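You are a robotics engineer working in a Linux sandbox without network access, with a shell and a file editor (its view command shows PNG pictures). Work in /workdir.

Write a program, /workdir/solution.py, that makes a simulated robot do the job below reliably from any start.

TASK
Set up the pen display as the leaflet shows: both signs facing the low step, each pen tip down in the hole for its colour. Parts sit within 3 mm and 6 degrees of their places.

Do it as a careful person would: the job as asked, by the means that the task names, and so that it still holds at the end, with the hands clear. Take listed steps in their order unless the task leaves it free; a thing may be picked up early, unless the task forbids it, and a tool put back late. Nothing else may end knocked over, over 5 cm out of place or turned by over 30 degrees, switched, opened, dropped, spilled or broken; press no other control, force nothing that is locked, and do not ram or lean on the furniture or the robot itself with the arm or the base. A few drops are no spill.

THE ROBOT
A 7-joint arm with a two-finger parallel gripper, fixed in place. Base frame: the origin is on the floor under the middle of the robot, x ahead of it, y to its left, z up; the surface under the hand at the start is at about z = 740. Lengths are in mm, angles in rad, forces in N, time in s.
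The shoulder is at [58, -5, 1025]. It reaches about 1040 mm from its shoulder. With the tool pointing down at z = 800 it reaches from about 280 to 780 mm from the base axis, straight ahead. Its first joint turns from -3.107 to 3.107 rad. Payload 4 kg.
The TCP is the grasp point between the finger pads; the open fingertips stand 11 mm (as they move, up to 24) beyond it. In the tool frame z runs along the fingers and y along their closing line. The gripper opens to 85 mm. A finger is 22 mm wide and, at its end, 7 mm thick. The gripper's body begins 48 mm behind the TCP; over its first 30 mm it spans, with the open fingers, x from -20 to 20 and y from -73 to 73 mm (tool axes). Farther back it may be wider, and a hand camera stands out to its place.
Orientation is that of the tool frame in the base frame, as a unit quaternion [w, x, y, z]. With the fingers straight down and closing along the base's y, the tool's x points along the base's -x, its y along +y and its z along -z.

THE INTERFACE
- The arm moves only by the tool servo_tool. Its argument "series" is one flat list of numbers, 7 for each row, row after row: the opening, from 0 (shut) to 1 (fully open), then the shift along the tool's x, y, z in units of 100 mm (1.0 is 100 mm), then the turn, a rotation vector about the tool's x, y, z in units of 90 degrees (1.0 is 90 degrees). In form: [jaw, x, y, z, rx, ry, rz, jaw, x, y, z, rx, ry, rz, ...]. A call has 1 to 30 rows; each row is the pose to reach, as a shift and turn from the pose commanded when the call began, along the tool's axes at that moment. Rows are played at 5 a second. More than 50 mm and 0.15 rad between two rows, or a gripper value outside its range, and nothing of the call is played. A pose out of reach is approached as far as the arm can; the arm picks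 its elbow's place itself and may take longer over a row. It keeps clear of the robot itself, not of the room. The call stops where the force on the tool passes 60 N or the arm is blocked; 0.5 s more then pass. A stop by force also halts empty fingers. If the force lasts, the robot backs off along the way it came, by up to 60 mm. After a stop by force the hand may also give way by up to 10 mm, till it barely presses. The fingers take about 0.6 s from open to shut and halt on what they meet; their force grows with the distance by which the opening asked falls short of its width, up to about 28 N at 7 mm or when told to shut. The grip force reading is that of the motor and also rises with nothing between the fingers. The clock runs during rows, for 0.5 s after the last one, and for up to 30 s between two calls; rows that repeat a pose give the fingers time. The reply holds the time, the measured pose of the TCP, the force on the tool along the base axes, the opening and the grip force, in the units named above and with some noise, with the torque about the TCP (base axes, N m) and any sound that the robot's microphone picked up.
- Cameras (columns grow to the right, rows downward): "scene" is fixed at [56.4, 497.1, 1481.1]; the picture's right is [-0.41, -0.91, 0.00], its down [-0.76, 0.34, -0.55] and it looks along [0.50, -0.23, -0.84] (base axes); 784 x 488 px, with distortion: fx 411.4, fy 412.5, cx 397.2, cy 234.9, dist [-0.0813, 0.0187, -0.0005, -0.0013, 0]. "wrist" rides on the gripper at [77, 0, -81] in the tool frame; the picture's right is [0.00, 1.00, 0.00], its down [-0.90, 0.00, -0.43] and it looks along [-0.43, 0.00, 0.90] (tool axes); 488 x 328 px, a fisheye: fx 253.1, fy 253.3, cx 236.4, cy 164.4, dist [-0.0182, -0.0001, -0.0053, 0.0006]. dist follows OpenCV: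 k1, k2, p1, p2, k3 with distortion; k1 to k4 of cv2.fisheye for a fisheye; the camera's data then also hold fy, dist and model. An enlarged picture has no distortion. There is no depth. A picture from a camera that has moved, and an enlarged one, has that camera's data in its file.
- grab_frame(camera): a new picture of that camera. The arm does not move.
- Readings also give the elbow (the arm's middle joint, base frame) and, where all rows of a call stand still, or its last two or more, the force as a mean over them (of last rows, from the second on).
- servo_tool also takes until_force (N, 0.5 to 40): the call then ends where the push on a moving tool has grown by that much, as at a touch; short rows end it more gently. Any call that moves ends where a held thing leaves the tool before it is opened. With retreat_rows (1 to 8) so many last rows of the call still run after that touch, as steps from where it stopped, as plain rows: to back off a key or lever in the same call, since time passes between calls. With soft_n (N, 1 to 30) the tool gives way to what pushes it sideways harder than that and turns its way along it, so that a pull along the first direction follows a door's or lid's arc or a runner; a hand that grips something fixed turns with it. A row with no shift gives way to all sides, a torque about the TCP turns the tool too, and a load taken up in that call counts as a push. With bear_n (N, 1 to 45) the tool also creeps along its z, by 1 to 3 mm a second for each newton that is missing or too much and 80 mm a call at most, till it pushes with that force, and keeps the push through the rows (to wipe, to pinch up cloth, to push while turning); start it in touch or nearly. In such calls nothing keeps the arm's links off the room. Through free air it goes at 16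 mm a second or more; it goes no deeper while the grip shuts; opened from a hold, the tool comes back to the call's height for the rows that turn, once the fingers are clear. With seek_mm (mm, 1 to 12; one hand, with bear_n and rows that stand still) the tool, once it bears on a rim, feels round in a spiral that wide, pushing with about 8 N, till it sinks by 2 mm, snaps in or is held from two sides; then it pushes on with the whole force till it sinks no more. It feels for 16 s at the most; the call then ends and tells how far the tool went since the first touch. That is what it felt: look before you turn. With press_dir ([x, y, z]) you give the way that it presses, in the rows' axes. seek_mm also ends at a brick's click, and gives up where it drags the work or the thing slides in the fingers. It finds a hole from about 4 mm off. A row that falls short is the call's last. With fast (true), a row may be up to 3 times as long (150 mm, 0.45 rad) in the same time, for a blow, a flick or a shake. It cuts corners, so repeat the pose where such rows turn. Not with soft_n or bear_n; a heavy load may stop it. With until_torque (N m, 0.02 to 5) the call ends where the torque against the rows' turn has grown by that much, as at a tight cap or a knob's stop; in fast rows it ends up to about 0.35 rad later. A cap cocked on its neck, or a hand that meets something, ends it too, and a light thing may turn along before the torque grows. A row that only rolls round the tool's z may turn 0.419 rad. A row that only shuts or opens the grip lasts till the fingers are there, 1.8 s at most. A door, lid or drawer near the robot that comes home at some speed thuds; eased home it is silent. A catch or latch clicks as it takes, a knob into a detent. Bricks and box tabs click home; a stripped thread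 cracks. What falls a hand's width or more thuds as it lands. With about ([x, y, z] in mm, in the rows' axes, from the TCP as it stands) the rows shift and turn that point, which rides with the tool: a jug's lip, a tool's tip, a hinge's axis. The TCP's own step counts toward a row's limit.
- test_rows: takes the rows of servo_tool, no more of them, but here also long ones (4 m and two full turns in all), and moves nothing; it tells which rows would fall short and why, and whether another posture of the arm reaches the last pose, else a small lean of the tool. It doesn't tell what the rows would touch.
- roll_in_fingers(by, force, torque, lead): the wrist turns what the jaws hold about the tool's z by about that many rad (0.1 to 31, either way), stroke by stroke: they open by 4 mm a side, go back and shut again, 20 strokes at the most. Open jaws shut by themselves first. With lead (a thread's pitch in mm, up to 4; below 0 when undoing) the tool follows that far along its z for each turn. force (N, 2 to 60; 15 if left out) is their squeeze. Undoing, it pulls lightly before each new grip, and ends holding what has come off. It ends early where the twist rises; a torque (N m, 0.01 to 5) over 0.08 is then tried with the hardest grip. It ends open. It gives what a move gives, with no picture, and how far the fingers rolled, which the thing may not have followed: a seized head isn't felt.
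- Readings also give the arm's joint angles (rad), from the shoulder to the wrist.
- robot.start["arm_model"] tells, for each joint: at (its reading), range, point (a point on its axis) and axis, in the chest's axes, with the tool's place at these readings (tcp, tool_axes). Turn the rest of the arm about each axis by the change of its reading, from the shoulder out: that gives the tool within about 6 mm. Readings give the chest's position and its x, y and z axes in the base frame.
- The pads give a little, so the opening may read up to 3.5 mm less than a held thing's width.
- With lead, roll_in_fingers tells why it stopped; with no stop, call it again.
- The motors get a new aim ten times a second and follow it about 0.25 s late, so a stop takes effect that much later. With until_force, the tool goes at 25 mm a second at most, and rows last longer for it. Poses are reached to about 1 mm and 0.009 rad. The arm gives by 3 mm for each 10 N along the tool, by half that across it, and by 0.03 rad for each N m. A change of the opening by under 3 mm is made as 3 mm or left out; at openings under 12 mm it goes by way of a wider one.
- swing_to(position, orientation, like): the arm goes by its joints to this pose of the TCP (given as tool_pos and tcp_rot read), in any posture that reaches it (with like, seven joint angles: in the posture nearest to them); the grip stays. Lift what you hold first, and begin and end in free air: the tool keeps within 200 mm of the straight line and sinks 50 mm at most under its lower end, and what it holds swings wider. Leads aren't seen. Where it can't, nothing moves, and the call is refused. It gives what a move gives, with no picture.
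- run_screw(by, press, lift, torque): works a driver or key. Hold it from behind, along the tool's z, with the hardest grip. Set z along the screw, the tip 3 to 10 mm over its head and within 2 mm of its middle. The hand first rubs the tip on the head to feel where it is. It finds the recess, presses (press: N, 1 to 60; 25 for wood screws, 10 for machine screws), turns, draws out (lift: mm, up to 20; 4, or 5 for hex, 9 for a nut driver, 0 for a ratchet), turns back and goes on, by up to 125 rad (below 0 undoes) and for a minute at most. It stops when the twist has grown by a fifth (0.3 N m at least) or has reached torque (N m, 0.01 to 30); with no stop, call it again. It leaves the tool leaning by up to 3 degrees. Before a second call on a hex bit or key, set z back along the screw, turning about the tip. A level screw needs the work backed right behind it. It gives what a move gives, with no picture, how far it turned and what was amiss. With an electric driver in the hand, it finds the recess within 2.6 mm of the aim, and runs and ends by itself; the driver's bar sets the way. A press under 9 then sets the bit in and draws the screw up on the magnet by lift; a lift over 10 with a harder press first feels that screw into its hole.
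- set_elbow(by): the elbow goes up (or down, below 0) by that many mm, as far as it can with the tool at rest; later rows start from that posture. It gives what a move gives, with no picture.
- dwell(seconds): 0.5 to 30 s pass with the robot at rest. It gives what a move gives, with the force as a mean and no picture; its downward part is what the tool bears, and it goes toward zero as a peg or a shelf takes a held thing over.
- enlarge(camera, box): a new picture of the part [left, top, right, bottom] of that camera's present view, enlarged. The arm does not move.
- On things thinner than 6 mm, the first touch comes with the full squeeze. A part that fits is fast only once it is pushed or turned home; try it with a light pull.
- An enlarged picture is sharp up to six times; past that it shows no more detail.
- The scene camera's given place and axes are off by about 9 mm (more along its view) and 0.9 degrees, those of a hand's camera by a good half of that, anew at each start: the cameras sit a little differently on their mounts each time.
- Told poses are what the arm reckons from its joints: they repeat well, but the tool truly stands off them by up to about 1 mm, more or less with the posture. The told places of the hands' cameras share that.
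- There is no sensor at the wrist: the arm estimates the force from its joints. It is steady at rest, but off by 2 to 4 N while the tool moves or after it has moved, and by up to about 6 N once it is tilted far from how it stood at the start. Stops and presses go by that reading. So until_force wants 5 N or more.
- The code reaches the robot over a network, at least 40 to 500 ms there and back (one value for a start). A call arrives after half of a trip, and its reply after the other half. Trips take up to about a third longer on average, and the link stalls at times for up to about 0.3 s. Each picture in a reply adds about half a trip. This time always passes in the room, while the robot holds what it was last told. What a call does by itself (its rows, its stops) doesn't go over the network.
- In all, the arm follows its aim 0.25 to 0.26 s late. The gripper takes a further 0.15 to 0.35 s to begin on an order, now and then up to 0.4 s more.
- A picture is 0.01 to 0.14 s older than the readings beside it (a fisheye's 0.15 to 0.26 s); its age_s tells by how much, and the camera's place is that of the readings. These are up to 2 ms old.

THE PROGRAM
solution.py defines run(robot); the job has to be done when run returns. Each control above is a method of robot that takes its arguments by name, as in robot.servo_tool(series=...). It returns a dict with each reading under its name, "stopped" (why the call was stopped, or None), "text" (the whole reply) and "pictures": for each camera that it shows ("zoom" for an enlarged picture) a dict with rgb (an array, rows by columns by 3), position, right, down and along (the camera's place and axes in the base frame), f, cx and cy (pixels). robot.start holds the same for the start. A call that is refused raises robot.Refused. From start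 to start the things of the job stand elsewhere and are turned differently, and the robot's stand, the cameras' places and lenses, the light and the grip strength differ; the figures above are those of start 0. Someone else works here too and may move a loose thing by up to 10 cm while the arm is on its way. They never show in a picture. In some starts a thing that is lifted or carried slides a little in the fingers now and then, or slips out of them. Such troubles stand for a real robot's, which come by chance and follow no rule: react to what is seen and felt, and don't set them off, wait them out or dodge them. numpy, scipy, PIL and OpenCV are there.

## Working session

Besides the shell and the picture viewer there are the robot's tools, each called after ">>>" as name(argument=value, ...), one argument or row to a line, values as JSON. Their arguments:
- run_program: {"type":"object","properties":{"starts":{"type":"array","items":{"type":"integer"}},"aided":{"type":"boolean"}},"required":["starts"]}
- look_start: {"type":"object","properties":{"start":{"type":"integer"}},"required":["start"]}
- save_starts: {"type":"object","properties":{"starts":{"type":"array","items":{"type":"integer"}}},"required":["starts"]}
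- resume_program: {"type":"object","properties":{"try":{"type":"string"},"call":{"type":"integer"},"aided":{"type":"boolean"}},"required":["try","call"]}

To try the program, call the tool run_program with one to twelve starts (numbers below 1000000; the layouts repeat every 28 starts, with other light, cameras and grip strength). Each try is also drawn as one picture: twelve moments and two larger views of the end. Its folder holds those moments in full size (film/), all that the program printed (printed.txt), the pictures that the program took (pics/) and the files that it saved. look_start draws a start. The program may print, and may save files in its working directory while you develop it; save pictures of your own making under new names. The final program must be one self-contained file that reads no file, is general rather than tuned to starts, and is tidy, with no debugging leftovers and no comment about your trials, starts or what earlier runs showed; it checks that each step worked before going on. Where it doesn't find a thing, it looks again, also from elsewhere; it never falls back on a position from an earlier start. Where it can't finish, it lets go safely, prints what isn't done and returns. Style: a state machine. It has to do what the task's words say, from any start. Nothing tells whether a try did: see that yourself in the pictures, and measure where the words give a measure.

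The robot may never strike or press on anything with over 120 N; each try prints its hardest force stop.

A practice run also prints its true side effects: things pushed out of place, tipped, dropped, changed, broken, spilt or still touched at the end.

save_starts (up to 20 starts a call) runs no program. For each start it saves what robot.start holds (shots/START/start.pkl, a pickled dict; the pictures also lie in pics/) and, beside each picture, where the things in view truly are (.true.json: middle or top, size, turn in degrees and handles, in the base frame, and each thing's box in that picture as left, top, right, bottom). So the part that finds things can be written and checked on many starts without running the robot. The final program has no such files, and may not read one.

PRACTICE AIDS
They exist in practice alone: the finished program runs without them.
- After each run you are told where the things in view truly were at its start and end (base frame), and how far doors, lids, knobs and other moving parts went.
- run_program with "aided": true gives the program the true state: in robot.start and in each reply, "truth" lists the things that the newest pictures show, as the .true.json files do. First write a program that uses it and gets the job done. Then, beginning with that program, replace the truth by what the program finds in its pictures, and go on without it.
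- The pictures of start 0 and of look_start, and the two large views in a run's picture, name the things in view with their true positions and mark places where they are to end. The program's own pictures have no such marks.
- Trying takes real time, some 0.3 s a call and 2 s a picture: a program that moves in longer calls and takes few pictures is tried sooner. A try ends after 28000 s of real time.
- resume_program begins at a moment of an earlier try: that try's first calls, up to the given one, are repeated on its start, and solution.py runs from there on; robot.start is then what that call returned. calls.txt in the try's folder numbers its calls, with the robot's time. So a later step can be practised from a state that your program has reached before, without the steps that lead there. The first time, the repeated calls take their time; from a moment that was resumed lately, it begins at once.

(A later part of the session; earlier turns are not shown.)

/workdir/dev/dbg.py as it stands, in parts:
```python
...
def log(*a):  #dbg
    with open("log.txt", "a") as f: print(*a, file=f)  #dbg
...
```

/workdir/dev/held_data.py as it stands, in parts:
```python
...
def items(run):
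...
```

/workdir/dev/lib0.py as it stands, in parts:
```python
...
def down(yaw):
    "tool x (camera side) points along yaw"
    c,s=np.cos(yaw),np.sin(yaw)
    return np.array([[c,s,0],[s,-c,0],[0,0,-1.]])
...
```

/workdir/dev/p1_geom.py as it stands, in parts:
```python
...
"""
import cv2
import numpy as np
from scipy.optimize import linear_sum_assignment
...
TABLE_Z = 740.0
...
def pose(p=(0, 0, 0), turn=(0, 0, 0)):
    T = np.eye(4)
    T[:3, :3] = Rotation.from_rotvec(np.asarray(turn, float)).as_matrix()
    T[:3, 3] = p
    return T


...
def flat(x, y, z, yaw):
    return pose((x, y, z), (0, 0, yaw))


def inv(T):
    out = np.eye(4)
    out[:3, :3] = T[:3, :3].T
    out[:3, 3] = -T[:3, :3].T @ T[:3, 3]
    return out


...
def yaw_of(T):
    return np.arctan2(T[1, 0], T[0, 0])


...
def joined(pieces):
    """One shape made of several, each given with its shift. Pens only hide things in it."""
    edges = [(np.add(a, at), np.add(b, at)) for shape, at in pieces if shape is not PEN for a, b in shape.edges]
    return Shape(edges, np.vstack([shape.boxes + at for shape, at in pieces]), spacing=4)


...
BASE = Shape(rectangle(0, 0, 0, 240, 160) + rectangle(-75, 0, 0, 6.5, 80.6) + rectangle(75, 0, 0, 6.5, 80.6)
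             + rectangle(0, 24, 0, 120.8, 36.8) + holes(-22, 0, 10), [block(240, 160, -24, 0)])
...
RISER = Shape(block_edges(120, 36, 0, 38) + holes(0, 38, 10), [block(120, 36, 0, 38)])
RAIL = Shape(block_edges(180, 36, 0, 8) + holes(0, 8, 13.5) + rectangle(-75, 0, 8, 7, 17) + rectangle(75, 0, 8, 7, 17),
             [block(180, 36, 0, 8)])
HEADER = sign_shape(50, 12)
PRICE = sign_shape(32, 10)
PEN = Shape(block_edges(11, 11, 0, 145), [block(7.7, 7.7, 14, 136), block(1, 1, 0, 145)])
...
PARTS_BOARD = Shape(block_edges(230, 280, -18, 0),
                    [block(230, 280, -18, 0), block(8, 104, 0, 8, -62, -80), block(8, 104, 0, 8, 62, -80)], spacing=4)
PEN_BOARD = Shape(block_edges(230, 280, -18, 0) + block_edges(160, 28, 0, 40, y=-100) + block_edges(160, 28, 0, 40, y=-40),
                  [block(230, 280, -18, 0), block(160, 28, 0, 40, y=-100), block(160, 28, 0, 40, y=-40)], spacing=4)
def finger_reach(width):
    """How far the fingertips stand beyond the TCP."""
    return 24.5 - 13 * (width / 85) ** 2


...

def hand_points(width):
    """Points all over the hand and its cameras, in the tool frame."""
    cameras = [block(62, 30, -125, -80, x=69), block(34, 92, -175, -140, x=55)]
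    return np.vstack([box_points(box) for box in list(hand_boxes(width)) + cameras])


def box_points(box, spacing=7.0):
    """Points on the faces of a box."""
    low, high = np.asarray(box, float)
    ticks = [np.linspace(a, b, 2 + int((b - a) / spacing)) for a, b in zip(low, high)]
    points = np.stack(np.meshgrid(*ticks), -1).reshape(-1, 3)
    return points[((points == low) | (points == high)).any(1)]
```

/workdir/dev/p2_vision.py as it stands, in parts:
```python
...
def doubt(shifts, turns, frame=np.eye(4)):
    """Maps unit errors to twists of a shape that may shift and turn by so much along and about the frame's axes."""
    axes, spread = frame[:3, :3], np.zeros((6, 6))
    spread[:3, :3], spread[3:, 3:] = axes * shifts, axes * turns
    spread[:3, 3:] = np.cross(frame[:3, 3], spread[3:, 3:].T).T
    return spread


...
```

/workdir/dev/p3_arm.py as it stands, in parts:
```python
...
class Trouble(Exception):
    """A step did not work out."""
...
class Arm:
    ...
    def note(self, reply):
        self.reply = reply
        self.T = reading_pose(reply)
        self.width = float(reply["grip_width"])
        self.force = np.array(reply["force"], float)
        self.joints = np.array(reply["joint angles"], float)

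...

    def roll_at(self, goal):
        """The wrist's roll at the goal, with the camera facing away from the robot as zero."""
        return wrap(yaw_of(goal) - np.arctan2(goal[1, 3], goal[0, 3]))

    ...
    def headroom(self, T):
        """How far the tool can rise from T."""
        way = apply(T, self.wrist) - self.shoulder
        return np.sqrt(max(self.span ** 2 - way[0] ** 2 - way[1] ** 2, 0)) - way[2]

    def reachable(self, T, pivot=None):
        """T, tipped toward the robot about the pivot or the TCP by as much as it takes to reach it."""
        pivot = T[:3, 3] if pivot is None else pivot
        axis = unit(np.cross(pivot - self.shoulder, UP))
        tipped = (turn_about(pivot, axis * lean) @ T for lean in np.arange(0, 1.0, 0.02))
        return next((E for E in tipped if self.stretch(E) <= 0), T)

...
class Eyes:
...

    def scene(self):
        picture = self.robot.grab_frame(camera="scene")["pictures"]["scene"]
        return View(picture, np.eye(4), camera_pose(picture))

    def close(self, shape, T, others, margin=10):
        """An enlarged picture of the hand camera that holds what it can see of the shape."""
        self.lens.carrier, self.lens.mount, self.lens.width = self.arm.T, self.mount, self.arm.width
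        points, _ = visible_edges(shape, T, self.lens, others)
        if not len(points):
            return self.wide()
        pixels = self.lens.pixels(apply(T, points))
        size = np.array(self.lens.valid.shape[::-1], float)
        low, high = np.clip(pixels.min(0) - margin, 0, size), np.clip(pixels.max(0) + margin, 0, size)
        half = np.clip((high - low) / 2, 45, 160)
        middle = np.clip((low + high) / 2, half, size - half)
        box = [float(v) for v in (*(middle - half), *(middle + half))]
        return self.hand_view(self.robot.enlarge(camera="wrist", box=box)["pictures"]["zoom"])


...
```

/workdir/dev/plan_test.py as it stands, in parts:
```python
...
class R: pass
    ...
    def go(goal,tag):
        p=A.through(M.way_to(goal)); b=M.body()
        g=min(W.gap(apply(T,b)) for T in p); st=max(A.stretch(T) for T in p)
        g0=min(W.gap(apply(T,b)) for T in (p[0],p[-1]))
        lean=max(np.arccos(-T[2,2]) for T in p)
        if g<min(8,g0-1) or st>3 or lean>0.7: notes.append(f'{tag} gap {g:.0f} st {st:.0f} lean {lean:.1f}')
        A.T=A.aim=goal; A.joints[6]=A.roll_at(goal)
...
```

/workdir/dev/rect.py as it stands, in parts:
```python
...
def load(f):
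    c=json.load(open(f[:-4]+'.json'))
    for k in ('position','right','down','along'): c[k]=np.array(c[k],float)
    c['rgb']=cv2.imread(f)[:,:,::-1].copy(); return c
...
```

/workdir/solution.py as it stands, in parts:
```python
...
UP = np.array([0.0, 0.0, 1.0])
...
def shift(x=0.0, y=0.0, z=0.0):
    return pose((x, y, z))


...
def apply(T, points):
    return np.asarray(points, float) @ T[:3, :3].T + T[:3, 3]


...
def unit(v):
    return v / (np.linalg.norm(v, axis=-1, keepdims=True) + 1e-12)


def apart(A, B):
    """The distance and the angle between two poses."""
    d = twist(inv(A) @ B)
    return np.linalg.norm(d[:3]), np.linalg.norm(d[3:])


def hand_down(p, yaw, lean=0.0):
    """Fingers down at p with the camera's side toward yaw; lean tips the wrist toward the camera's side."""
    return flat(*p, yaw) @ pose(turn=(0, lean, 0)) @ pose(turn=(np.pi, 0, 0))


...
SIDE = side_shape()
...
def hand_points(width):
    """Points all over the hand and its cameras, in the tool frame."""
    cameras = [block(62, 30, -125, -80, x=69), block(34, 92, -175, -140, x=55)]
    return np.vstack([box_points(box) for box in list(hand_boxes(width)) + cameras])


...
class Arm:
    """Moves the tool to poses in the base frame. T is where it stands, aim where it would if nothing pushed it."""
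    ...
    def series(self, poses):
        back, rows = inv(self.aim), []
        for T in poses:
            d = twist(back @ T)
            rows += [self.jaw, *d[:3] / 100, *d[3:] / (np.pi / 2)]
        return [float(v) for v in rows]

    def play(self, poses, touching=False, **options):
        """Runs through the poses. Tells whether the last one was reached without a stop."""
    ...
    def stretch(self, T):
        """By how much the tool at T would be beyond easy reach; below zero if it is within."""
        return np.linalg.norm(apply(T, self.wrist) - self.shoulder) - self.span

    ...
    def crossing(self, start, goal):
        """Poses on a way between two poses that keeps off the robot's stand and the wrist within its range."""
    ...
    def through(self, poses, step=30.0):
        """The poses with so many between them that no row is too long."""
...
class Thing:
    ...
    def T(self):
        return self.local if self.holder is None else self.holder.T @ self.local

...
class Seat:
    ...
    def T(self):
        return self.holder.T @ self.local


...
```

View /workdir/dev/a.png

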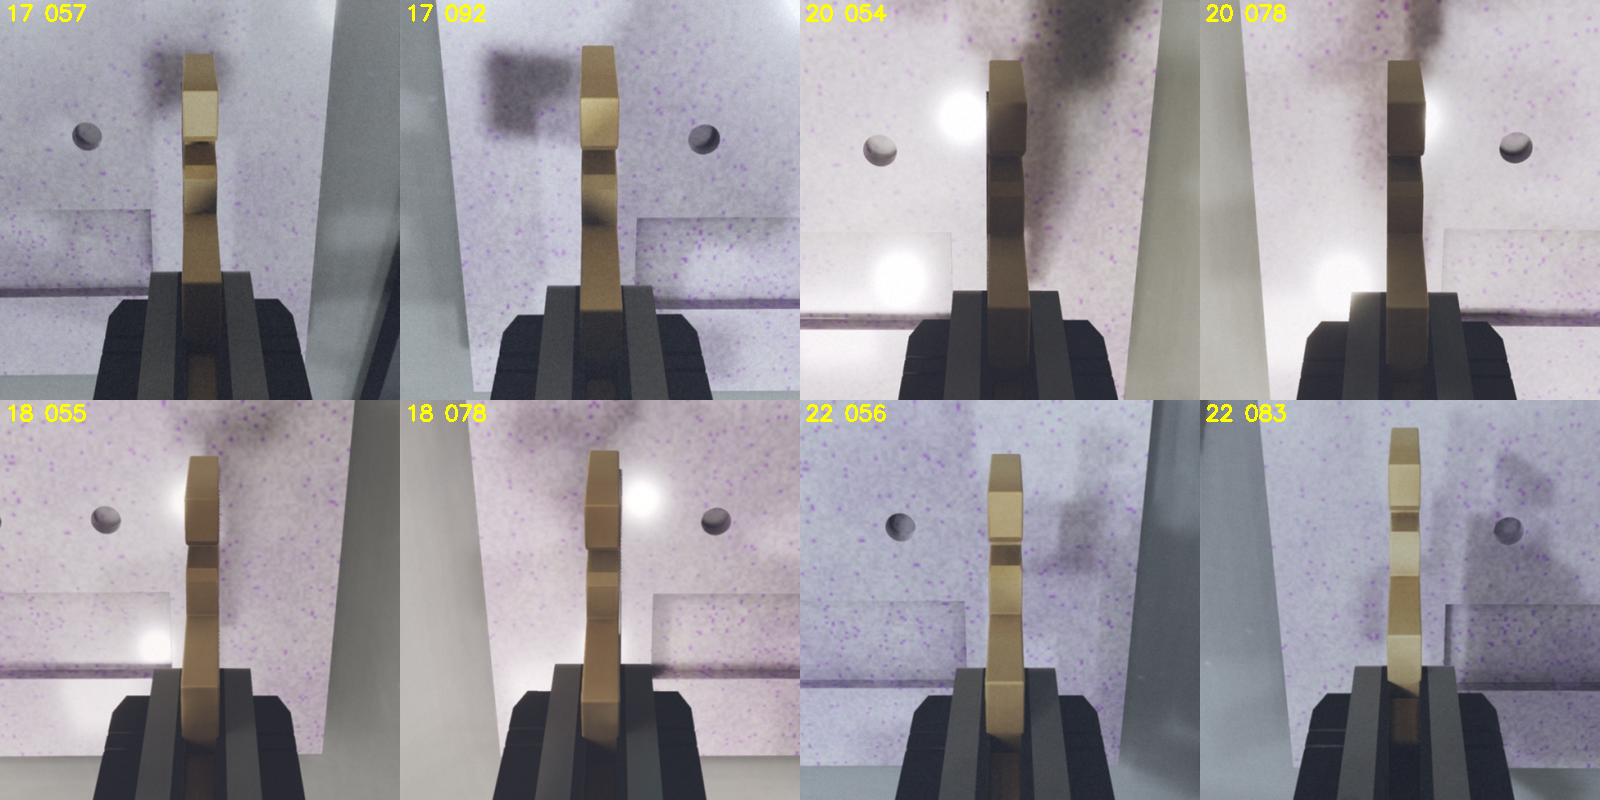

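```bash
cd /workdir/dev; cat > t.py <<'E'
from off import *
st=pickle.load(open('/workdir/shots/3/start.pkl','rb'))
m=st['arm_model']; print(np.array(m['range']),m['at'])
for y in (14,18,22):
  for z in (70,76,82):
    out=[]
    for lean in (0.25,0.3,0.35,0.4,0.45):
        G=hand_down((0,y,z),-np.pi/2,lean); P=apply(G,hand_points(22)); b=SIDE.boxes
        out.append(np.maximum(b[:,0]-P[:,None],P[:,None]-b[:,1]).max(2).min())
    print(y,z,np.round(out,1))
E
python3 t.py
cat p1*.py p2*.py p3*.py > ../solution.py; cat >> ../solution.py <<'E'
def est(arm,T):
    W=apply(T,arm.wrist); d=W-arm.shoulder; L=np.linalg.norm(d); a,b=421,314.4
    u=d/L; n=unit(UP-u*u[2]); c=np.clip((L*L+b*b-a*a)/(2*L*b),-1,1); f=u*c-n*np.sqrt(1-c*c)
    x,y,z=f@T[:3,:3]
    return round(float(np.arccos(z)),2),round(float(np.arctan2(y,x)),2)
def run(robot):
    np.set_printoptions(precision=2,suppress=True,linewidth=200)
    arm=Arm(robot)
    arm.play(arm.through([shift(0,0,60)@arm.T]))
    for r in (470,640):
      p=np.array([r*0.6,r*0.8,1010.]); b=np.arctan2(p[1],p[0])
      for az in (0,0.6,-0.6,1.2,-1.2,1.7,-1.7):
        home=hand_down(p,b+az)
        goal=hand_down(p,b+az,-1.0)
        if arm.stretch(goal)>0: continue
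        arm.play(arm.through(arm.crossing(arm.aim,home))+[home]); j0=arm.joints
        rows=arm.through(arm.crossing(arm.aim,goal))+[goal]
        if az==0.6 and r==470:
            t=robot.test_rows(series=arm.series(rows)); print({k:v for k,v in t.items() if k!='pictures'})
        t0=arm.reply['t']; ok=arm.play(rows)
        print(r,az,'from',j0[4:],'to',arm.joints,est(arm,goal),np.array(apart(goal,arm.T)),round(arm.reply['t']-t0,1),arm.reply['elbow'],str(arm.reply['stopped'])[:90])
        arm.play(arm.through(arm.crossing(arm.aim,home))+[home])
    print(arm.joints)
E
```

```text
[[-3.054  3.054]
 [-2.199  2.199]
 [-3.054  3.054]
 [ 0.035  2.531]
 [-3.054  3.054]
 [-2.042  2.042]
 [-3.054  3.054]] [0.72815, 0.25482, -0.06126, 1.48353, 0.01571, 1.40359, 2.35078]
14 70 [-3. -0. -0. -0. -0.]
14 76 [-3.   0.2  1.   1.8  2.4]
14 82 [-3.   1.7  5.7  5.7  5.7]
18 70 [-3.  -2.3 -0.  -0.  -0. ]
18 76 [-3.  -2.3 -0.  -0.  -0. ]
18 82 [-3.  -2.3  2.7  3.6  4.3]
22 70 [-3.  -3.  -1.3 -0.  -0. ]
22 76 [-3.  -3.  -1.3 -0.  -0. ]
22 82 [-3.  -2.8 -1.3  3.2  2.9]
```

>>> run_program(
  starts=[3],
  aided=true,
)

```text
start 3: the program ran to its end; ended at 144 s after 50 calls; force stops 0; side effects: none; picture: runs/021_start3/film.png
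truly, at the start (base frame, mm): resin base middle [430.0, 335.0, 752.0], turned -112.0 degrees; stepped side middle [268.0, 667.0, 846.0], turned -53.0 degrees; stepped side middle [313.0, 607.0, 846.0], turned -53.0 degrees; riser block middle [373.0, 514.0, 777.0], turned -140.0 degrees; pen rail middle [182.0, 508.0, 770.0], turned -53.0 degrees; pen rail middle [227.0, 542.0, 770.0], turned -53.0 degrees; header sign middle [742.0, 205.0, 775.0], turned -45.0 degrees; price sign middle [697.0, 159.0, 766.0], turned -45.0 degrees; green click pen middle [639.0, 18.0, 830.0], turned -45.0 degrees; blue click pen middle [639.0, 103.0, 830.0], turned -45.0 degrees; purple click pen middle [555.0, 101.0, 830.0], turned -45.0 degrees; red click pen middle [682.0, 58.0, 830.0], turned -45.0 degrees; gold click pen middle [596.0, 146.0, 830.0], turned -45.0 degrees; pink click pen middle [596.0, 61.0, 830.0], turned -45.0 degrees; stand parts board middle [268.0, 573.0, 753.0], turned -53.0 degrees
truly, at the end (base frame, mm): resin base middle [430.0, 335.0, 752.0], turned -112.0 degrees; stepped side middle [268.0, 667.0, 846.0], turned -53.0 degrees; stepped side middle [313.0, 607.0, 846.0], turned -53.0 degrees; riser block middle [373.0, 514.0, 777.0], turned -140.0 degrees; pen rail middle [182.0, 508.0, 770.0], turned -53.0 degrees; pen rail middle [227.0, 542.0, 770.0], turned -53.0 degrees; header sign middle [742.0, 205.0, 775.0], turned -45.0 degrees; price sign middle [697.0, 159.0, 766.0], turned -45.0 degrees; green click pen middle [639.0, 18.0, 830.0], turned -45.0 degrees; blue click pen middle [639.0, 103.0, 830.0], turned -45.0 degrees; purple click pen middle [555.0, 101.0, 830.0], turned -45.0 degrees; red click pen middle [682.0, 58.0, 830.0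], turned -45.0 degrees; gold click pen middle [596.0, 146.0, 830.0], turned -45.0 degrees; pink click pen middle [596.0, 61.0, 830.0], turned -45.0 degrees; stand parts board middle [268.0, 573.0, 753.0], turned -53.0 degrees; pen display leaflet middle [729.0, 534.0, 873.0], turned -43.0 degrees
, 101.0, 830.0], 'size': [11.0, 11.0, 145.0], 'yaw': -45.0, 'tilt': 1, 'foot_top_z': [758.0, 903.0]}, {'name': 'red click pen', 'centre': [682.0, 58.0, 830.0], 'size': [11.0, 11.0, 145.0], 'yaw': -45.0, 'tilt': 1, 'foot_top_z': [758.0, 903.0]}, {'name': 'gold click pen', 'centre': [596.0, 146.0, 830.0], 'size': [11.0, 11.0, 145.0], 'yaw': -45.0, 'tilt': 1, 'foot_top_z': [758.0, 903.0]}, {'name': 'pink click pen', 'centre': [596.0, 61.0, 830.0], 'size': [11.0, 11.0, 145.0], 'yaw': -45.0, 'tilt': 1, 'foot_top_z': [758.0, 903.0]}, {'name': 'stand parts board', 'centre': [268.0, 573.0, 753.0], 'size': [230.0, 280.0, 26.0], 'yaw': -53.0, 'tilt': 0, 'foot_top_z': [740.0, 766.0]}]}
470 0.6 from [ 0.95  1.7  -0.38] to [-0.34  1.3  -2.02  2.38  1.72  0.88 -0.81] (0.81, 2.44) [0.99 0.  ] 2.7 [437.1, -148.0, 1141.0] None
470 -0.6 from [ 0.72  1.49 -1.38] to [ 0.85  0.46 -1.04  2.23  1.5   1.4  -2.45] (0.98, -2.39) [1.   0.01] 2.6 [186.0, 132.0, 1404.0] None
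470 1.2 from [0.99 1.75 0.18] to [-0.23  1.62 -2.12  1.93  1.04  1.16  0.36] (1.26, 2.35) [0.52 0.  ] 2.6 [466.1, -109.1, 1010.9] None
470 -1.2 from [ 0.58  1.39 -1.85] to [ 1.15  0.67 -0.75  1.75  1.16  1.76 -2.55] (1.42, -2.35) [0.64 0.  ] 2.6 [171.0, 230.8, 1359.0] None
470 1.7 from [1.   1.76 0.67] to [-0.03  1.58 -2.06  1.51  0.74  1.52  0.95] (1.62, 2.37) [1.4 0. ] 2.6 [479.9, -25.8, 1025.9] None
470 -1.7 from [ 0.43  1.32 -2.2 ] to [ 1.29  0.79 -0.41  1.34  0.88  1.92 -2.56] (1.78, -2.4) [1.12 0.01] 2.7 [147.9, 283.1, 1322.8] None
640 0 from [ 0.63  1.65 -0.38] to [ 0.43  0.51 -0.87  2.07  2.24  0.58 -2.14] (0.33, -2.86) [1.16 0.  ] 3.5 [246.0, 77.0, 1393.9] None
640 0.6 from [0.54 1.62 0.26] to [-0.05  0.79 -1.18  1.9   0.49  0.07  0.38] (0.68, 2.17) [0.41 0.  ] 2.7 [354.0, -25.0, 1325.0] None
640 -0.6 from [ 0.33  1.57 -0.84] to [ 1.54  0.51  0.21  1.82  1.35  0.74 -2.09] (0.84, -2.11) [0.41 0.  ] 2.7 [73.0, 207.0, 1391.0] None
640 1.2 from [0.55 1.61 0.85] to [ 0.01  1.1  -1.27  1.37  0.07  0.9   1.3 ] (1.28, 2.04) [0.46 0.  ] 2.6 [431.9, -6.2, 1222.7] None
640 -1.2 from [ 0.18  1.55 -1.37] to [ 1.5   0.81  0.12  1.22  0.92  1.4  -1.99] (1.44, -2.03) [0.22 0.01] 2.6 [87.0, 304.2, 1315.0] None
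640 1.7 from [0.61 1.63 1.32] to [ 0.34  1.24 -1.19  0.7   0.07  1.65  1.6 ] (1.83, 1.99) [0.54 0.  ] 2.6 [437.2, 121.8, 1165.8] None
640 -1.7 from [ 0.1   1.55 -1.83] to [ 1.42  1.21  0.27  0.36  0.7   2.02 -1.86] (2.05, -1.91) [0.22 0.01] 2.6 [125.9, 389.1, 1172.0] None
[ 0.94  0.78 -0.18  0.82  0.12  1.55 -1.84]
```

```bash
cd /workdir/dev; cat > p4_world.py <<'E'


# ---------------------------------------------------------------- the things on the table

class Thing:
    """Something with a shape. Its pose is local, in the frame of the holder that it rests on, if it has one."""

    def __init__(self, name, shape):
        self.name, self.shape, self.holder, self.local = name, shape, None, None

    @property
    def known(self):
        return self.local is not None and (self.holder is None or self.holder.known)

    @property
    def T(self):
        return self.local if self.holder is None else self.holder.T @ self.local

    @property
    def centre(self):
        return apply(self.T, self.shape.middle)

    def set(self, T):
        self.local = T if self.holder is None else inv(self.holder.T) @ T


class Holder(Thing):
    """The base or a board: it lies level on the table, with its top at this height."""

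    def __init__(self, name, shape, outline, height):
        super().__init__(name, shape)
        self.outline, self.height = outline, height

    def set(self, T):
        self.local = flat(T[0, 3], T[1, 3], np.clip(T[2, 3], self.height - 1.5, self.height + 1.5), yaw_of(T))


class Seat:
    """A place for a part on a holder.

    Heights count from the seated part: it first touches at sink and is surely in below caught. The hand aims
    for drop, with the part's top tipped toward the front by tilt."""

    def __init__(self, holder, local, sink=0.0, caught=4.0, drop=-1.5, tilt=0.0):
        self.holder, self.local = holder, local
        self.sink, self.caught, self.drop, self.tilt = sink, caught, drop, tilt

    @property
    def T(self):
        return self.holder.T @ self.local


class Part(Thing):
    """A piece of the display, due at this step. seat is its place on the base; place is the seat that it now sits in."""

    def __init__(self, name, step, kind, place, seat, hue=None):
        super().__init__(name, kind.shape)
        self.step, self.kind, self.seat, self.hue = step, kind, seat, hue
        self.place = self.last_pose = None
        self.troubles = 0
        if place:
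            self.sit(place, place.local)

    @property
    def done(self):
        return self.place is self.seat

    def sit(self, place, local):
        self.place, self.holder, self.local = place, place.holder, local

    def rest_on(self, holder, T):
        self.place, self.holder = None, holder
        self.set(T)

    def lose(self):
        if self.known:
            self.last_pose = self.T
        self.place = self.holder = self.local = None


class Grasp:
    """The tool's pose in the part's frame, the part's width there and the gaps for taking it and for letting go."""

    def __init__(self, T, widths, cost=0.0):
        self.T, self.widths, self.cost = T, widths, cost
        self.width, self.opening, self.parting = widths


class Kind:
    """How a sort of part is handled.

    play is the doubt about it in its seat; spins are the turns about its upright axis that leave it the same;
    lies are the turns from upright to the ways it can lie on the table."""

    def __init__(self, shape, grasps, play, spins, lies):
        self.shape, self.grasps, self.play, self.spins, self.lies = shape, grasps, play, spins, lies
        self.points = np.vstack([box_points(box) for box in shape.boxes])
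        self.balance = np.unique(np.round(self.points / 7), axis=0).mean(0) * 7

    def lying(self, lie, x, y, z, yaw=0.0):
        """Its pose when it lies in this way on a surface at height z, with its centre of mass over x, y."""
        T = pose(turn=lie) @ shift(*-self.balance)
        return flat(x, y, z - apply(T, self.shape.points)[:, 2].min(), yaw) @ T


def both_ends(x, z, widths, lean=0.0, cost=0.0):
    """Grasps across a long part with the camera toward either end."""
    return [Grasp(flat(0, 0, 0, yaw) @ hand_down((x, 0, z), 0, lean), widths, cost) for yaw in HALF_TURNS]


def lying_grasps(frames, widths, thickness):
    """Grasps with the fingertips on a part that lies down; the slanted ones can stand it up.

    In each frame x points up from the lying part and z toward the end that will be on top."""
    grasps, reach = [], finger_reach(widths[0])
    for slant in (0.65, 0.92, np.pi / 2, 2.0):
        for camera, sign in ((0, 1), (np.pi, -1)):
            hand = hand_down((0, 0, 0), camera, sign * slant) @ shift(0, 0, 6 - reach)
            lowest = apply(hand, [(11, 0, reach), (-11, 0, reach)])[:, 0].min()
            grasps += [Grasp(frame @ shift(0.5 - thickness / 2 - lowest) @ hand, widths, 14) for frame in frames]
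    return grasps


def side_grasps():
    """Best is the grasp over the centre of mass, leaning away from the post; the others need less reach."""
    places = [(16, 82, 0.4, 0), (16, 82, 0.52, 2)] + [(-22, z, lean, 5 + 10 * lean + (z - 50) / 23)
                                                      for lean in (0, 0.12, 0.24, 0.36, 0.48) for z in (50, 64)]
    return ([Grasp(hand_down((0, y, z), -np.pi / 2, lean), (6, 22, 20), cost) for y, z, lean, cost in places]
            + lying_grasps([flat(0, 57, z, yaw) for z in (112, 160) for yaw in HALF_TURNS], (22, 34, 32), 6))


def rail_grasps():
    return [grasp for x, z, opening, cost in ((-6, 19, 46, 0), (-6, 21.5, 42, 2), (-30, 21.5, 42, 4), (30, 21.5, 42, 4))
            for grasp in both_ends(x, z, (36, opening, min(opening, 44)), 0, cost)]


def sign_grasps(height, z, widths):
    frames = [flat(0, 0, height / 2, yaw) @ pose(turn=(0, np.pi / 2, 0)) @ flat(0, 0, 0, face)
              for yaw in HALF_TURNS for face in (np.pi / 2, -np.pi / 2)]
    return ([grasp for x in (10, 35, 60) for lean in (0, 0.2, -0.2, 0.4, -0.4, 0.6, -0.6)
             for grasp in both_ends(x, z, widths, lean, x / 20 + 5 * abs(lean))]
            + lying_grasps(frames, (height, height + 10, height + 8), 4))


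HALF_TURNS, QUARTER_TURNS, EIGHTH_TURNS = (np.arange(n) * 2 * np.pi / n for n in (2, 4, 8))
UPRIGHT, X_UP, X_DOWN = (0, 0, 0), (0, -np.pi / 2, 0), (0, np.pi / 2, 0)
Y_UP, Y_DOWN = (np.pi / 2, 0, 0), (-np.pi / 2, 0, 0)
SIGN_PLAY = doubt([1.5, 1.5, 0.7], [0.03, 0.003, 0.008])

SIDES = Kind(SIDE, side_grasps(), doubt([1.5, 1.5, 0.7], [0.004, 0.012, 0.01]), [0], [X_UP, X_DOWN])
RISERS = Kind(RISER, both_ends(-8, 42, (36, 52, 44)) + both_ends(-8, 48, (36, 44, 44), 0, 3),
              doubt([2, 2, 1], [0.01, 0.01, 0.02]), HALF_TURNS, [UPRIGHT])
RAILS = Kind(RAIL, rail_grasps(), doubt([2, 2, 0.7], [0.005, 0.005, 0.02]), HALF_TURNS, [UPRIGHT])
PRICES = Kind(PRICE, sign_grasps(32, 45.5, (4, 20, 8)), SIGN_PLAY, [0], [Y_UP, Y_DOWN])
HEADERS = Kind(HEADER, sign_grasps(50, 50, (4, 20, 18)), SIGN_PLAY, [0], [Y_UP, Y_DOWN])
PENS = Kind(PEN, [Grasp(hand_down((0, 0, 134), yaw), (11, 28, 19)) for yaw in QUARTER_TURNS]
            + lying_grasps([shift(0, 0, z) for z in (45, 90, 122)], (11, 24, 19), 11),
            doubt([1, 1, 1], [0.02, 0.02, 1e-4], shift(0, 0, 40)), QUARTER_TURNS, [X_UP])
STAND = (SIDES, RISERS, RAILS)

RISER_HUE = 182

# The leaflet's pens, back row first, with their hue in degrees and their seats.
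PEN_SEATS = [("green", 147, (-40, 24, 25.5)), ("blue", 220, (0, 24, 25.5)), ("purple", 263, (40, 24, 25.5)),
             ("red", 354, (-40, -22, -6.5)), ("gold", 39, (0, -22, -6.5)), ("pink", 330, (40, -22, -6.5))]


class World:
    """What is known of the table's things. The parts are listed in the leaflet's order.

    rests are the boards' seats for each kind; spots are where a part can be laid down or stood on end for a new grasp."""

    def __init__(self, hand):
        self.hand = hand
        base = self.base = Holder("base", BASE, BASE, TABLE_Z + 24)
        parts_board = self.parts_board = Holder("parts board", PARTS_BOARD, PARTS_BOARD, TABLE_Z + 18)
        pen_board = self.pen_board = Holder("pen board", PEN_BOARD, PARTS_BOARD, TABLE_Z + 18)
        self.holders = [base, pen_board, parts_board]
        side_slots = [Seat(parts_board, shift(x, 55, 0), 14) for x in (0, -75)]
        rail_rests = [Seat(parts_board, shift(0, y, 8), 2) for y in (-109, -52)]
        sign_slots = [Seat(pen_board, shift(0, y, -8), 8, 5.5) for y in (40, 105)]
        sockets = [Seat(pen_board, shift(x, y, 0), 40, 25, drop=2) for y in (-100, -40) for x in (-60, 0, 60)]
        self.rests = {SIDES: side_slots, RISERS: [], RAILS: rail_rests, PRICES: sign_slots, HEADERS: sign_slots,
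                      PENS: sockets}
        self.spots = {kind: [Seat(holder, kind.lying(lie, x, y, 0, yaw)) for lie in kind.lies for yaw in yaws]
                      for kind, holder, x, y, yaws in ((SIDES, base, 30, 0, EIGHTH_TURNS),
                                                       (RISERS, parts_board, 0, 62, ()), (RAILS, parts_board, 0, 62, ()),
                                                       (PRICES, parts_board, 0, 62, EIGHTH_TURNS),
                                                       (HEADERS, parts_board, 0, 62, EIGHTH_TURNS),
                                                       (PENS, parts_board, 0, 55, QUARTER_TURNS[1::2]))}
        for kind in (PRICES, HEADERS):
            self.spots[kind] += [Seat(parts_board, kind.lying(end, 0, 55, -14, yaw), 14, 8)
                                 for end in (X_UP, X_DOWN) for yaw in QUARTER_TURNS[1::2]]
        self.riser = Part("riser", 2, RISERS, None, Seat(base, shift(0, 24, -6), 6, 2.5), RISER_HUE)
        self.signs = [Part("price sign", 5, PRICES, sign_slots[0], Seat(base, shift(0, -54, 4), 22, 10.5, 4, 0.07)),
                      Part("header sign", 5, HEADERS, sign_slots[1], Seat(base, shift(0, 57, 164), 26, 9.5))]
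        self.pens = [Part(f"{colour} pen", 6, PENS, socket, Seat(base, shift(*at), 63, 45, 2), hue)
                     for (colour, hue, at), socket in zip(PEN_SEATS, sockets)]
        self.parts = [Part("left side", 1, SIDES, side_slots[0], Seat(base, shift(-75, 0, 0), 14)),
                      Part("right side", 1, SIDES, side_slots[1], Seat(base, shift(75, 0, 0), 14)),
                      self.riser,
                      Part("low rail", 3, RAILS, rail_rests[0], Seat(base, shift(0, -22, 48), 12)),
                      Part("high rail", 4, RAILS, rail_rests[1], Seat(base, shift(0, 24, 80), 12)),
                      *self.signs, *self.pens]

    def free(self, seats):
        return [seat for seat in seats if all(part.place is not seat for part in self.parts)]

    def stopovers(self, part):
        """The rests and spots that have room for the part."""
        return [seat for seat in self.free(self.rests[part.kind]) + self.spots[part.kind]
                if self.gap(apply(seat.T, part.kind.points), part, seat.holder) > 3]

    def dressed(self, holder):
        """The holder with the parts in its seats as one shape, and what else may hide it."""
        load = [part for part in self.parts if part.holder is holder and part.place]
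        shape = joined([(holder.shape, (0, 0, 0))] + [(part.shape, part.place.local[:3, 3]) for part in load])
        return shape, self.solids(holder, *load)

    def standing(self, *left_out):
        return [t for t in self.holders + self.parts if t.known and t not in left_out and t.holder is not self.hand]

    def solids(self, *left_out):
        """What may hide edges in a picture."""
        things = [t for t in self.holders + self.parts if t.known and t not in left_out]
        return [(t.shape.boxes, t.T, -0.3 if t in self.holders else 2.2 if t.shape is PEN else 0.6) for t in things]

    def gap(self, points, *left_out):
        """The least distance of the points from the table and the things on it, up to 30; below zero inside of one."""
        least = min(30.0, points[:, 2].min() - TABLE_Z)
        for thing in self.standing(*left_out):
            local = apply(inv(thing.T), points)
            local = local[((local > thing.shape.low - 30) & (local < thing.shape.high + 30)).all(1)]
            if len(local):
                boxes = thing.shape.boxes
                outside = np.maximum(boxes[:, 0] - local[:, None], local[:, None] - boxes[:, 1]).max(2)
                least = min(least, outside.min() - 1.6 * (thing.shape is PEN))
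        return least

    def can_be_at(self, part, T):
        """Whether the part can be at T: in or at one of its seats, or not sunk into the table or a holder."""
        seats = self.rests[part.kind] + [part.seat] + [spot for spot in self.spots[part.kind] if spot.sink]
        return (any(apart(seat.T, T)[0] < 35 and seat.T[:3, 2] @ T[:3, 2] > 0.7 for seat in seats)
                or self.gap(apply(T, part.kind.points), *self.parts) > -3.5)

    def lift_to_free(self, part, T):
        """How far the part must rise from T to be free of what it sits in or on."""
        points = apply(T, part.kind.points)
        return 5 + next((h for h in range(6, 76, 2) if self.gap(points + h * UP, part) > 1.5), 76)

    def lift_needed(self, points, margin=25.0):
        """How far the points must rise to pass over everything."""
        lift = TABLE_Z + 75 - points[:, 2].min()
        for thing in self.standing():
            level = flat(*thing.T[:3, 3], yaw_of(thing.T))
            local = apply(inv(level), points)
            corners = apply(inv(level) @ thing.T, thing.shape.corners()).reshape(-1, 8, 3)
            for low, high in zip(corners.min(1), corners.max(1)):
                over = ((local[:, :2] > low[:2] - margin) & (local[:, :2] < high[:2] + margin)).all(1)
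                if over.any():
                    lift = max(lift, high[2] + 18 - local[over, 2].min())
        return lift
E
cat > p6_move.py <<'E'


# ---------------------------------------------------------------- moving among the things

class Transfer:
    """One move of a part: the grasp, the seat that it goes to and its pose there, in the holder's frame."""

    def __init__(self, grasp, seat, seated, cost):
        self.grasp, self.seat, self.seated, self.cost = grasp, seat, seated, cost

    @property
    def T(self):
        return self.seat.holder.T @ self.seated


class Mover:
    """Chooses poses and ways for the hand that keep clear of the things and within the arm's reach."""

    def __init__(self, arm, world):
        self.arm, self.world = arm, world

    def body(self, T):
        """Points all over the hand at T and what it holds, with room for that to slide and swing down."""
        points = [apply(T, hand_points(round(self.arm.width))[::3])]
        for part in self.world.parts:
            if part.holder is self.arm:
                overhang = np.linalg.norm((apply(T @ part.local, part.kind.balance) - apply(T, (0, 0, 10)))[:2])
                points += [apply(T @ part.local, part.kind.points) - sag * UP for sag in (0, 20 + 1.6 * overhang)]
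        return np.vstack(points)

    def rising(self, T, height):
        """The way up from T: straight as far as the arm reaches, then tipping."""
        return [T, shift(0, 0, np.clip(self.arm.headroom(T), 0, max(height, 0))) @ T,
                self.arm.reachable(shift(0, 0, max(height, 0)) @ T)]

    def sinking(self, T):
        """The way down to T from the hand's present height."""
        return self.rising(T, self.arm.aim[2, 3] - T[2, 3])[::-1]

    def above(self, T, least, margin):
        """T raised until the hand is over all that stands within margin of it."""
        return self.rising(T, max(least, self.world.lift_needed(self.body(T), margin)))[-1]

    def vantage(self, target, yaw, distance):
        """A pose from which the hand camera has the target in the clear part of its picture."""
        target = np.asarray(target, float)
        for far in distance + 30 * np.arange(8):
            T = self.arm.reachable(hand_down(target + (far - 81) * UP, yaw) @ shift(0.27 * far - 77), target)
            if self.world.gap(self.body(T)) > 20:
                break
        return T

    def legs_to(self, goal):
        """The way to the goal: straight if that is free, else over the things between and then down.

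        The elbow may sink where the hand tips much, so that is done high up."""
        arm, world = self.arm, self.world
        path = arm.crossing(arm.aim, goal)
        tipping = max(goal[2, 2], arm.aim[2, 2]) > -0.7 and apart(goal, arm.aim)[1] > 0.3
        if not tipping and all(world.gap(self.body(T)) >= 30 and arm.stretch(T) < 2 for T in path):
            return [path]
        level = max(TABLE_Z + 330 * tipping, *(T[2, 3] + max(world.lift_needed(self.body(T)), 0) for T in path))
        for height in level + np.array([0, 20, 40, 70]):
            across = [arm.reachable(shift(0, 0, height - T[2, 3]) @ T) for T in path]
            if all(world.gap(self.body(T)) >= 14 for T in across):
                break
        log("  way", round(min(world.gap(self.body(T)) for T in across), 1), "level", round(height))  #dbg
        return [self.rising(arm.aim, height - arm.aim[2, 3]) + across, self.rising(goal, height - goal[2, 3])[::-1]]

    def travel(self, goal):
        arm = self.arm
        for _ in range(2):
            for leg in self.legs_to(goal):
                if not arm.play(arm.through(leg) + leg[-1:]):
                    log("  travel stop", arm.reply["stopped"], arm.joints)  #dbg
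                    if np.linalg.norm(arm.force) > 15:
                        raise Trouble("the hand met something on its way")
                    break
                arm.keep_elbow_up()
            distance, angle = apart(goal, arm.T)
            if distance < 5 and angle < 0.04:
                return
            log("  travel miss", distance, angle, arm.reply["stopped"], arm.joints)  #dbg
        raise Trouble("the hand did not get there")

    # ---- choosing grasps

    def hand_cost(self, part, T, opening, lift, leeway=1.0):
        """How awkward it is to have the hand at T, and to come and go; infinite where it lacks room or reach."""
        stretch, roll = self.arm.stretch(shift(0, 0, lift) @ T), abs(self.arm.roll_at(T))
        if T[2, 2] > -0.45 or stretch > 7:
            return np.inf
        poses = [shift(0, 0, up) @ T @ shift(0, 0, -back) for up, back in ((0, 0), (0, 15), (0, 35), (20, 0), (30, 30))]
        gap = self.world.gap(np.vstack([apply(E, hand_points(opening)) for E in poses]), part)
        if gap < -leeway:
            return np.inf
        return max(2 - gap, 0) + 0.3 * max(stretch + 5, 0) + 0.15 * roll + 2 * max(roll - 2.7, 0)

    def puts(self, part, seat, grasps, onward):
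        """The moves into the seat. onward(T) is the cost of what has to follow from there."""
        for spin in part.kind.spins if seat.local[2, 2] > 0.9 else [0]:
            seated = seat.local @ flat(0, 0, 0, spin)
            rest = onward(seat.holder.T @ seated)
            for grasp in grasps if rest < np.inf else ():
                cost = self.hand_cost(part, seat.holder.T @ seated @ grasp.T, grasp.parting, seat.sink + 8, 1 + 36 * seat.tilt)
                looks_back = 1 + (seated @ grasp.T)[1, 0] if seat is part.seat else 0
                if cost < np.inf:
                    yield Transfer(grasp, seat, seated, rest + cost + grasp.cost + 3 * looks_back)

    def cheapest(self, part, T, moves):
        """The cheapest of the moves for a part at T, with its whole cost; infinite if none can take it there."""
        lift, best = self.world.lift_to_free(part, T), (np.inf, None)
        for move in moves:
            if move.cost < best[0]:
                cost = move.cost + self.hand_cost(part, T @ move.grasp.T, move.grasp.opening, lift)
                best = min(best, (cost, move), key=lambda option: option[0])
        return best

    def routes(self, part, grasps):
        """Yields the moves into the part's seat, then those that come one and two new grasps before them."""
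        seats, moves = [part.seat], None
        for _ in range(3):
            later = moves and [move for move in moves if move.grasp in part.kind.grasps]
            found = [move for seat in seats for move in self.puts(
                part, seat, grasps, lambda T: 0.0 if later is None else self.cheapest(part, T, later)[0])]
            moves = list({move.grasp: move for move in sorted(found, key=lambda move: -move.cost)}.values())[::-1]
            yield moves
            seats = self.world.stopovers(part)

    def plan(self, part):
        """The part's next move: to its seat or, where no grasp serves at both ends, to a stopover. None if there is none."""
        options = (self.cheapest(part, part.T, moves) for moves in self.routes(part, part.kind.grasps))
        return next((move for cost, move in options if cost < np.inf), None)

    def replan(self, part, grasp):
        """The next move of a part that is held in this grasp. None if there is none."""
        return next((move for moves in self.routes(part, part.kind.grasps + [grasp]) for move in moves
                     if move.grasp is grasp), None)

    def drag_way(self, part):
        """Where the shut fingers press on a flat part that they can't get round, and where they drag it to; or None."""
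        points = apply(part.T, part.kind.points)
        if part.kind is PENS or np.ptp(points[:, 2]) > 45:
            return None
        top = apply(part.T, part.kind.balance)
        top[2] = points[np.linalg.norm((points - top)[:, :2], axis=1) < 8, 2].max() + finger_reach(0)
        moves = [move for moves in self.routes(part, part.kind.grasps) for move in moves]
        heading = np.arctan2(*np.linalg.svd((points - top)[:, :2], full_matrices=False)[2][0, ::-1])
        room = min(self.world.gap(points + 3 * UP, part), 1.0)
        for length in (12, 24, 40):
            for angle in heading + EIGHTH_TURNS:
                step = shift(length * np.cos(angle), length * np.sin(angle))
                if self.world.gap(apply(step, points) + 3 * UP, part) >= room \
                        and self.cheapest(part, step @ part.T, moves)[0] < np.inf:
                    hands = [hand_down(top, heading + turn) for turn in EIGHTH_TURNS]
                    costs = [sum(self.hand_cost(part, E, 3, 0) for E in (hand, step @ hand)) for hand in hands]
                    if min(costs) < np.inf:
                        return hands[np.argmin(costs)], step @ step @ inv(step)
        return None
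E
python3 - <<'E'
s=open('p6_move.py').read()
s=s.replace("step @ step @ inv(step)","step")
open('p6_move.py','w').write(s)
s=open('p1_geom.py').read()
s=s.replace("import cv2\n","from functools import lru_cache\n\nimport cv2\n")
s=s.replace("def hand_points(width):","@lru_cache(maxsize=None)\ndef hand_points(width):")
open('p1_geom.py','w').write(s)
s=open('p3_arm.py').read()
s=s.replace('''    def roll_at(self, goal):''','''    def keep_elbow_up(self):
        if self.reply["elbow"][2] < self.shoulder[2] + 130 and self.stretch(self.T) < -60:
            log("  elbow", self.reply["elbow"], self.joints)  #dbg
            self.note(self.robot.set_elbow(by=300))
            self.aim = self.T
            log("  elbow", self.reply["elbow"], self.joints)  #dbg

    def roll_at(self, goal):''')
a=s.index("    def scene(self):"); b=s.index("    def close(self")
s=s[:a]+s[b:]
open('p3_arm.py','w').write(s)
E
cat plan_test.py
```

```text
from off import *
import off
class R: pass
for i in map(int,sys.argv[1:]) if len(sys.argv)>1 else range(28):
    r=R(); r.start=pickle.load(open(f'/workdir/shots/{i}/start.pkl','rb'))
    A=Arm(r); W=true_world(i,A)
    M=Mover(A,W); notes=[]
    off.log=lambda *a: None
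    def go(goal,tag):
        p=A.through(M.way_to(goal)); b=M.body()
        g=min(W.gap(apply(T,b)) for T in p); st=max(A.stretch(T) for T in p)
        g0=min(W.gap(apply(T,b)) for T in (p[0],p[-1]))
        lean=max(np.arccos(-T[2,2]) for T in p)
        if g<min(8,g0-1) or st>3 or lean>0.7: notes.append(f'{tag} gap {g:.0f} st {st:.0f} lean {lean:.1f}')
        A.T=A.aim=goal; A.joints[6]=A.roll_at(goal)
    t0=time.time()
    for p in W.parts:
      while not p.done:
        t=M.plan(p); info=t.info; g=t.grasp.T
        if t.seat is not p.seat or info[0]>1 and p.kind is not PENS or info[2]<1 or (info[3]<1 and p.kind is not PRICES) or info[4]>-5: notes.append(f'{p.name} {info}')
        A.width=t.grasp.opening
        go(M.above(p.T@g,50,60),p.name+' appr')
        A.T=A.aim=p.T@g; p.rest_on(A,p.T); A.width=t.grasp.width; A.T=A.aim=shift(0,0,info[5])@A.T
        go(M.above(shift(0,0,t.seat.sink+8)@t.T@inv(p.local),15,25),p.name+' carry')
        A.T=A.aim=t.T@g; p.sit(t.seat,t.seated); A.T=A.aim=M.rising(A.T@shift(0,0,-30),30)[-1]
    if notes: print(i,round(time.time()-t0),notes)
```

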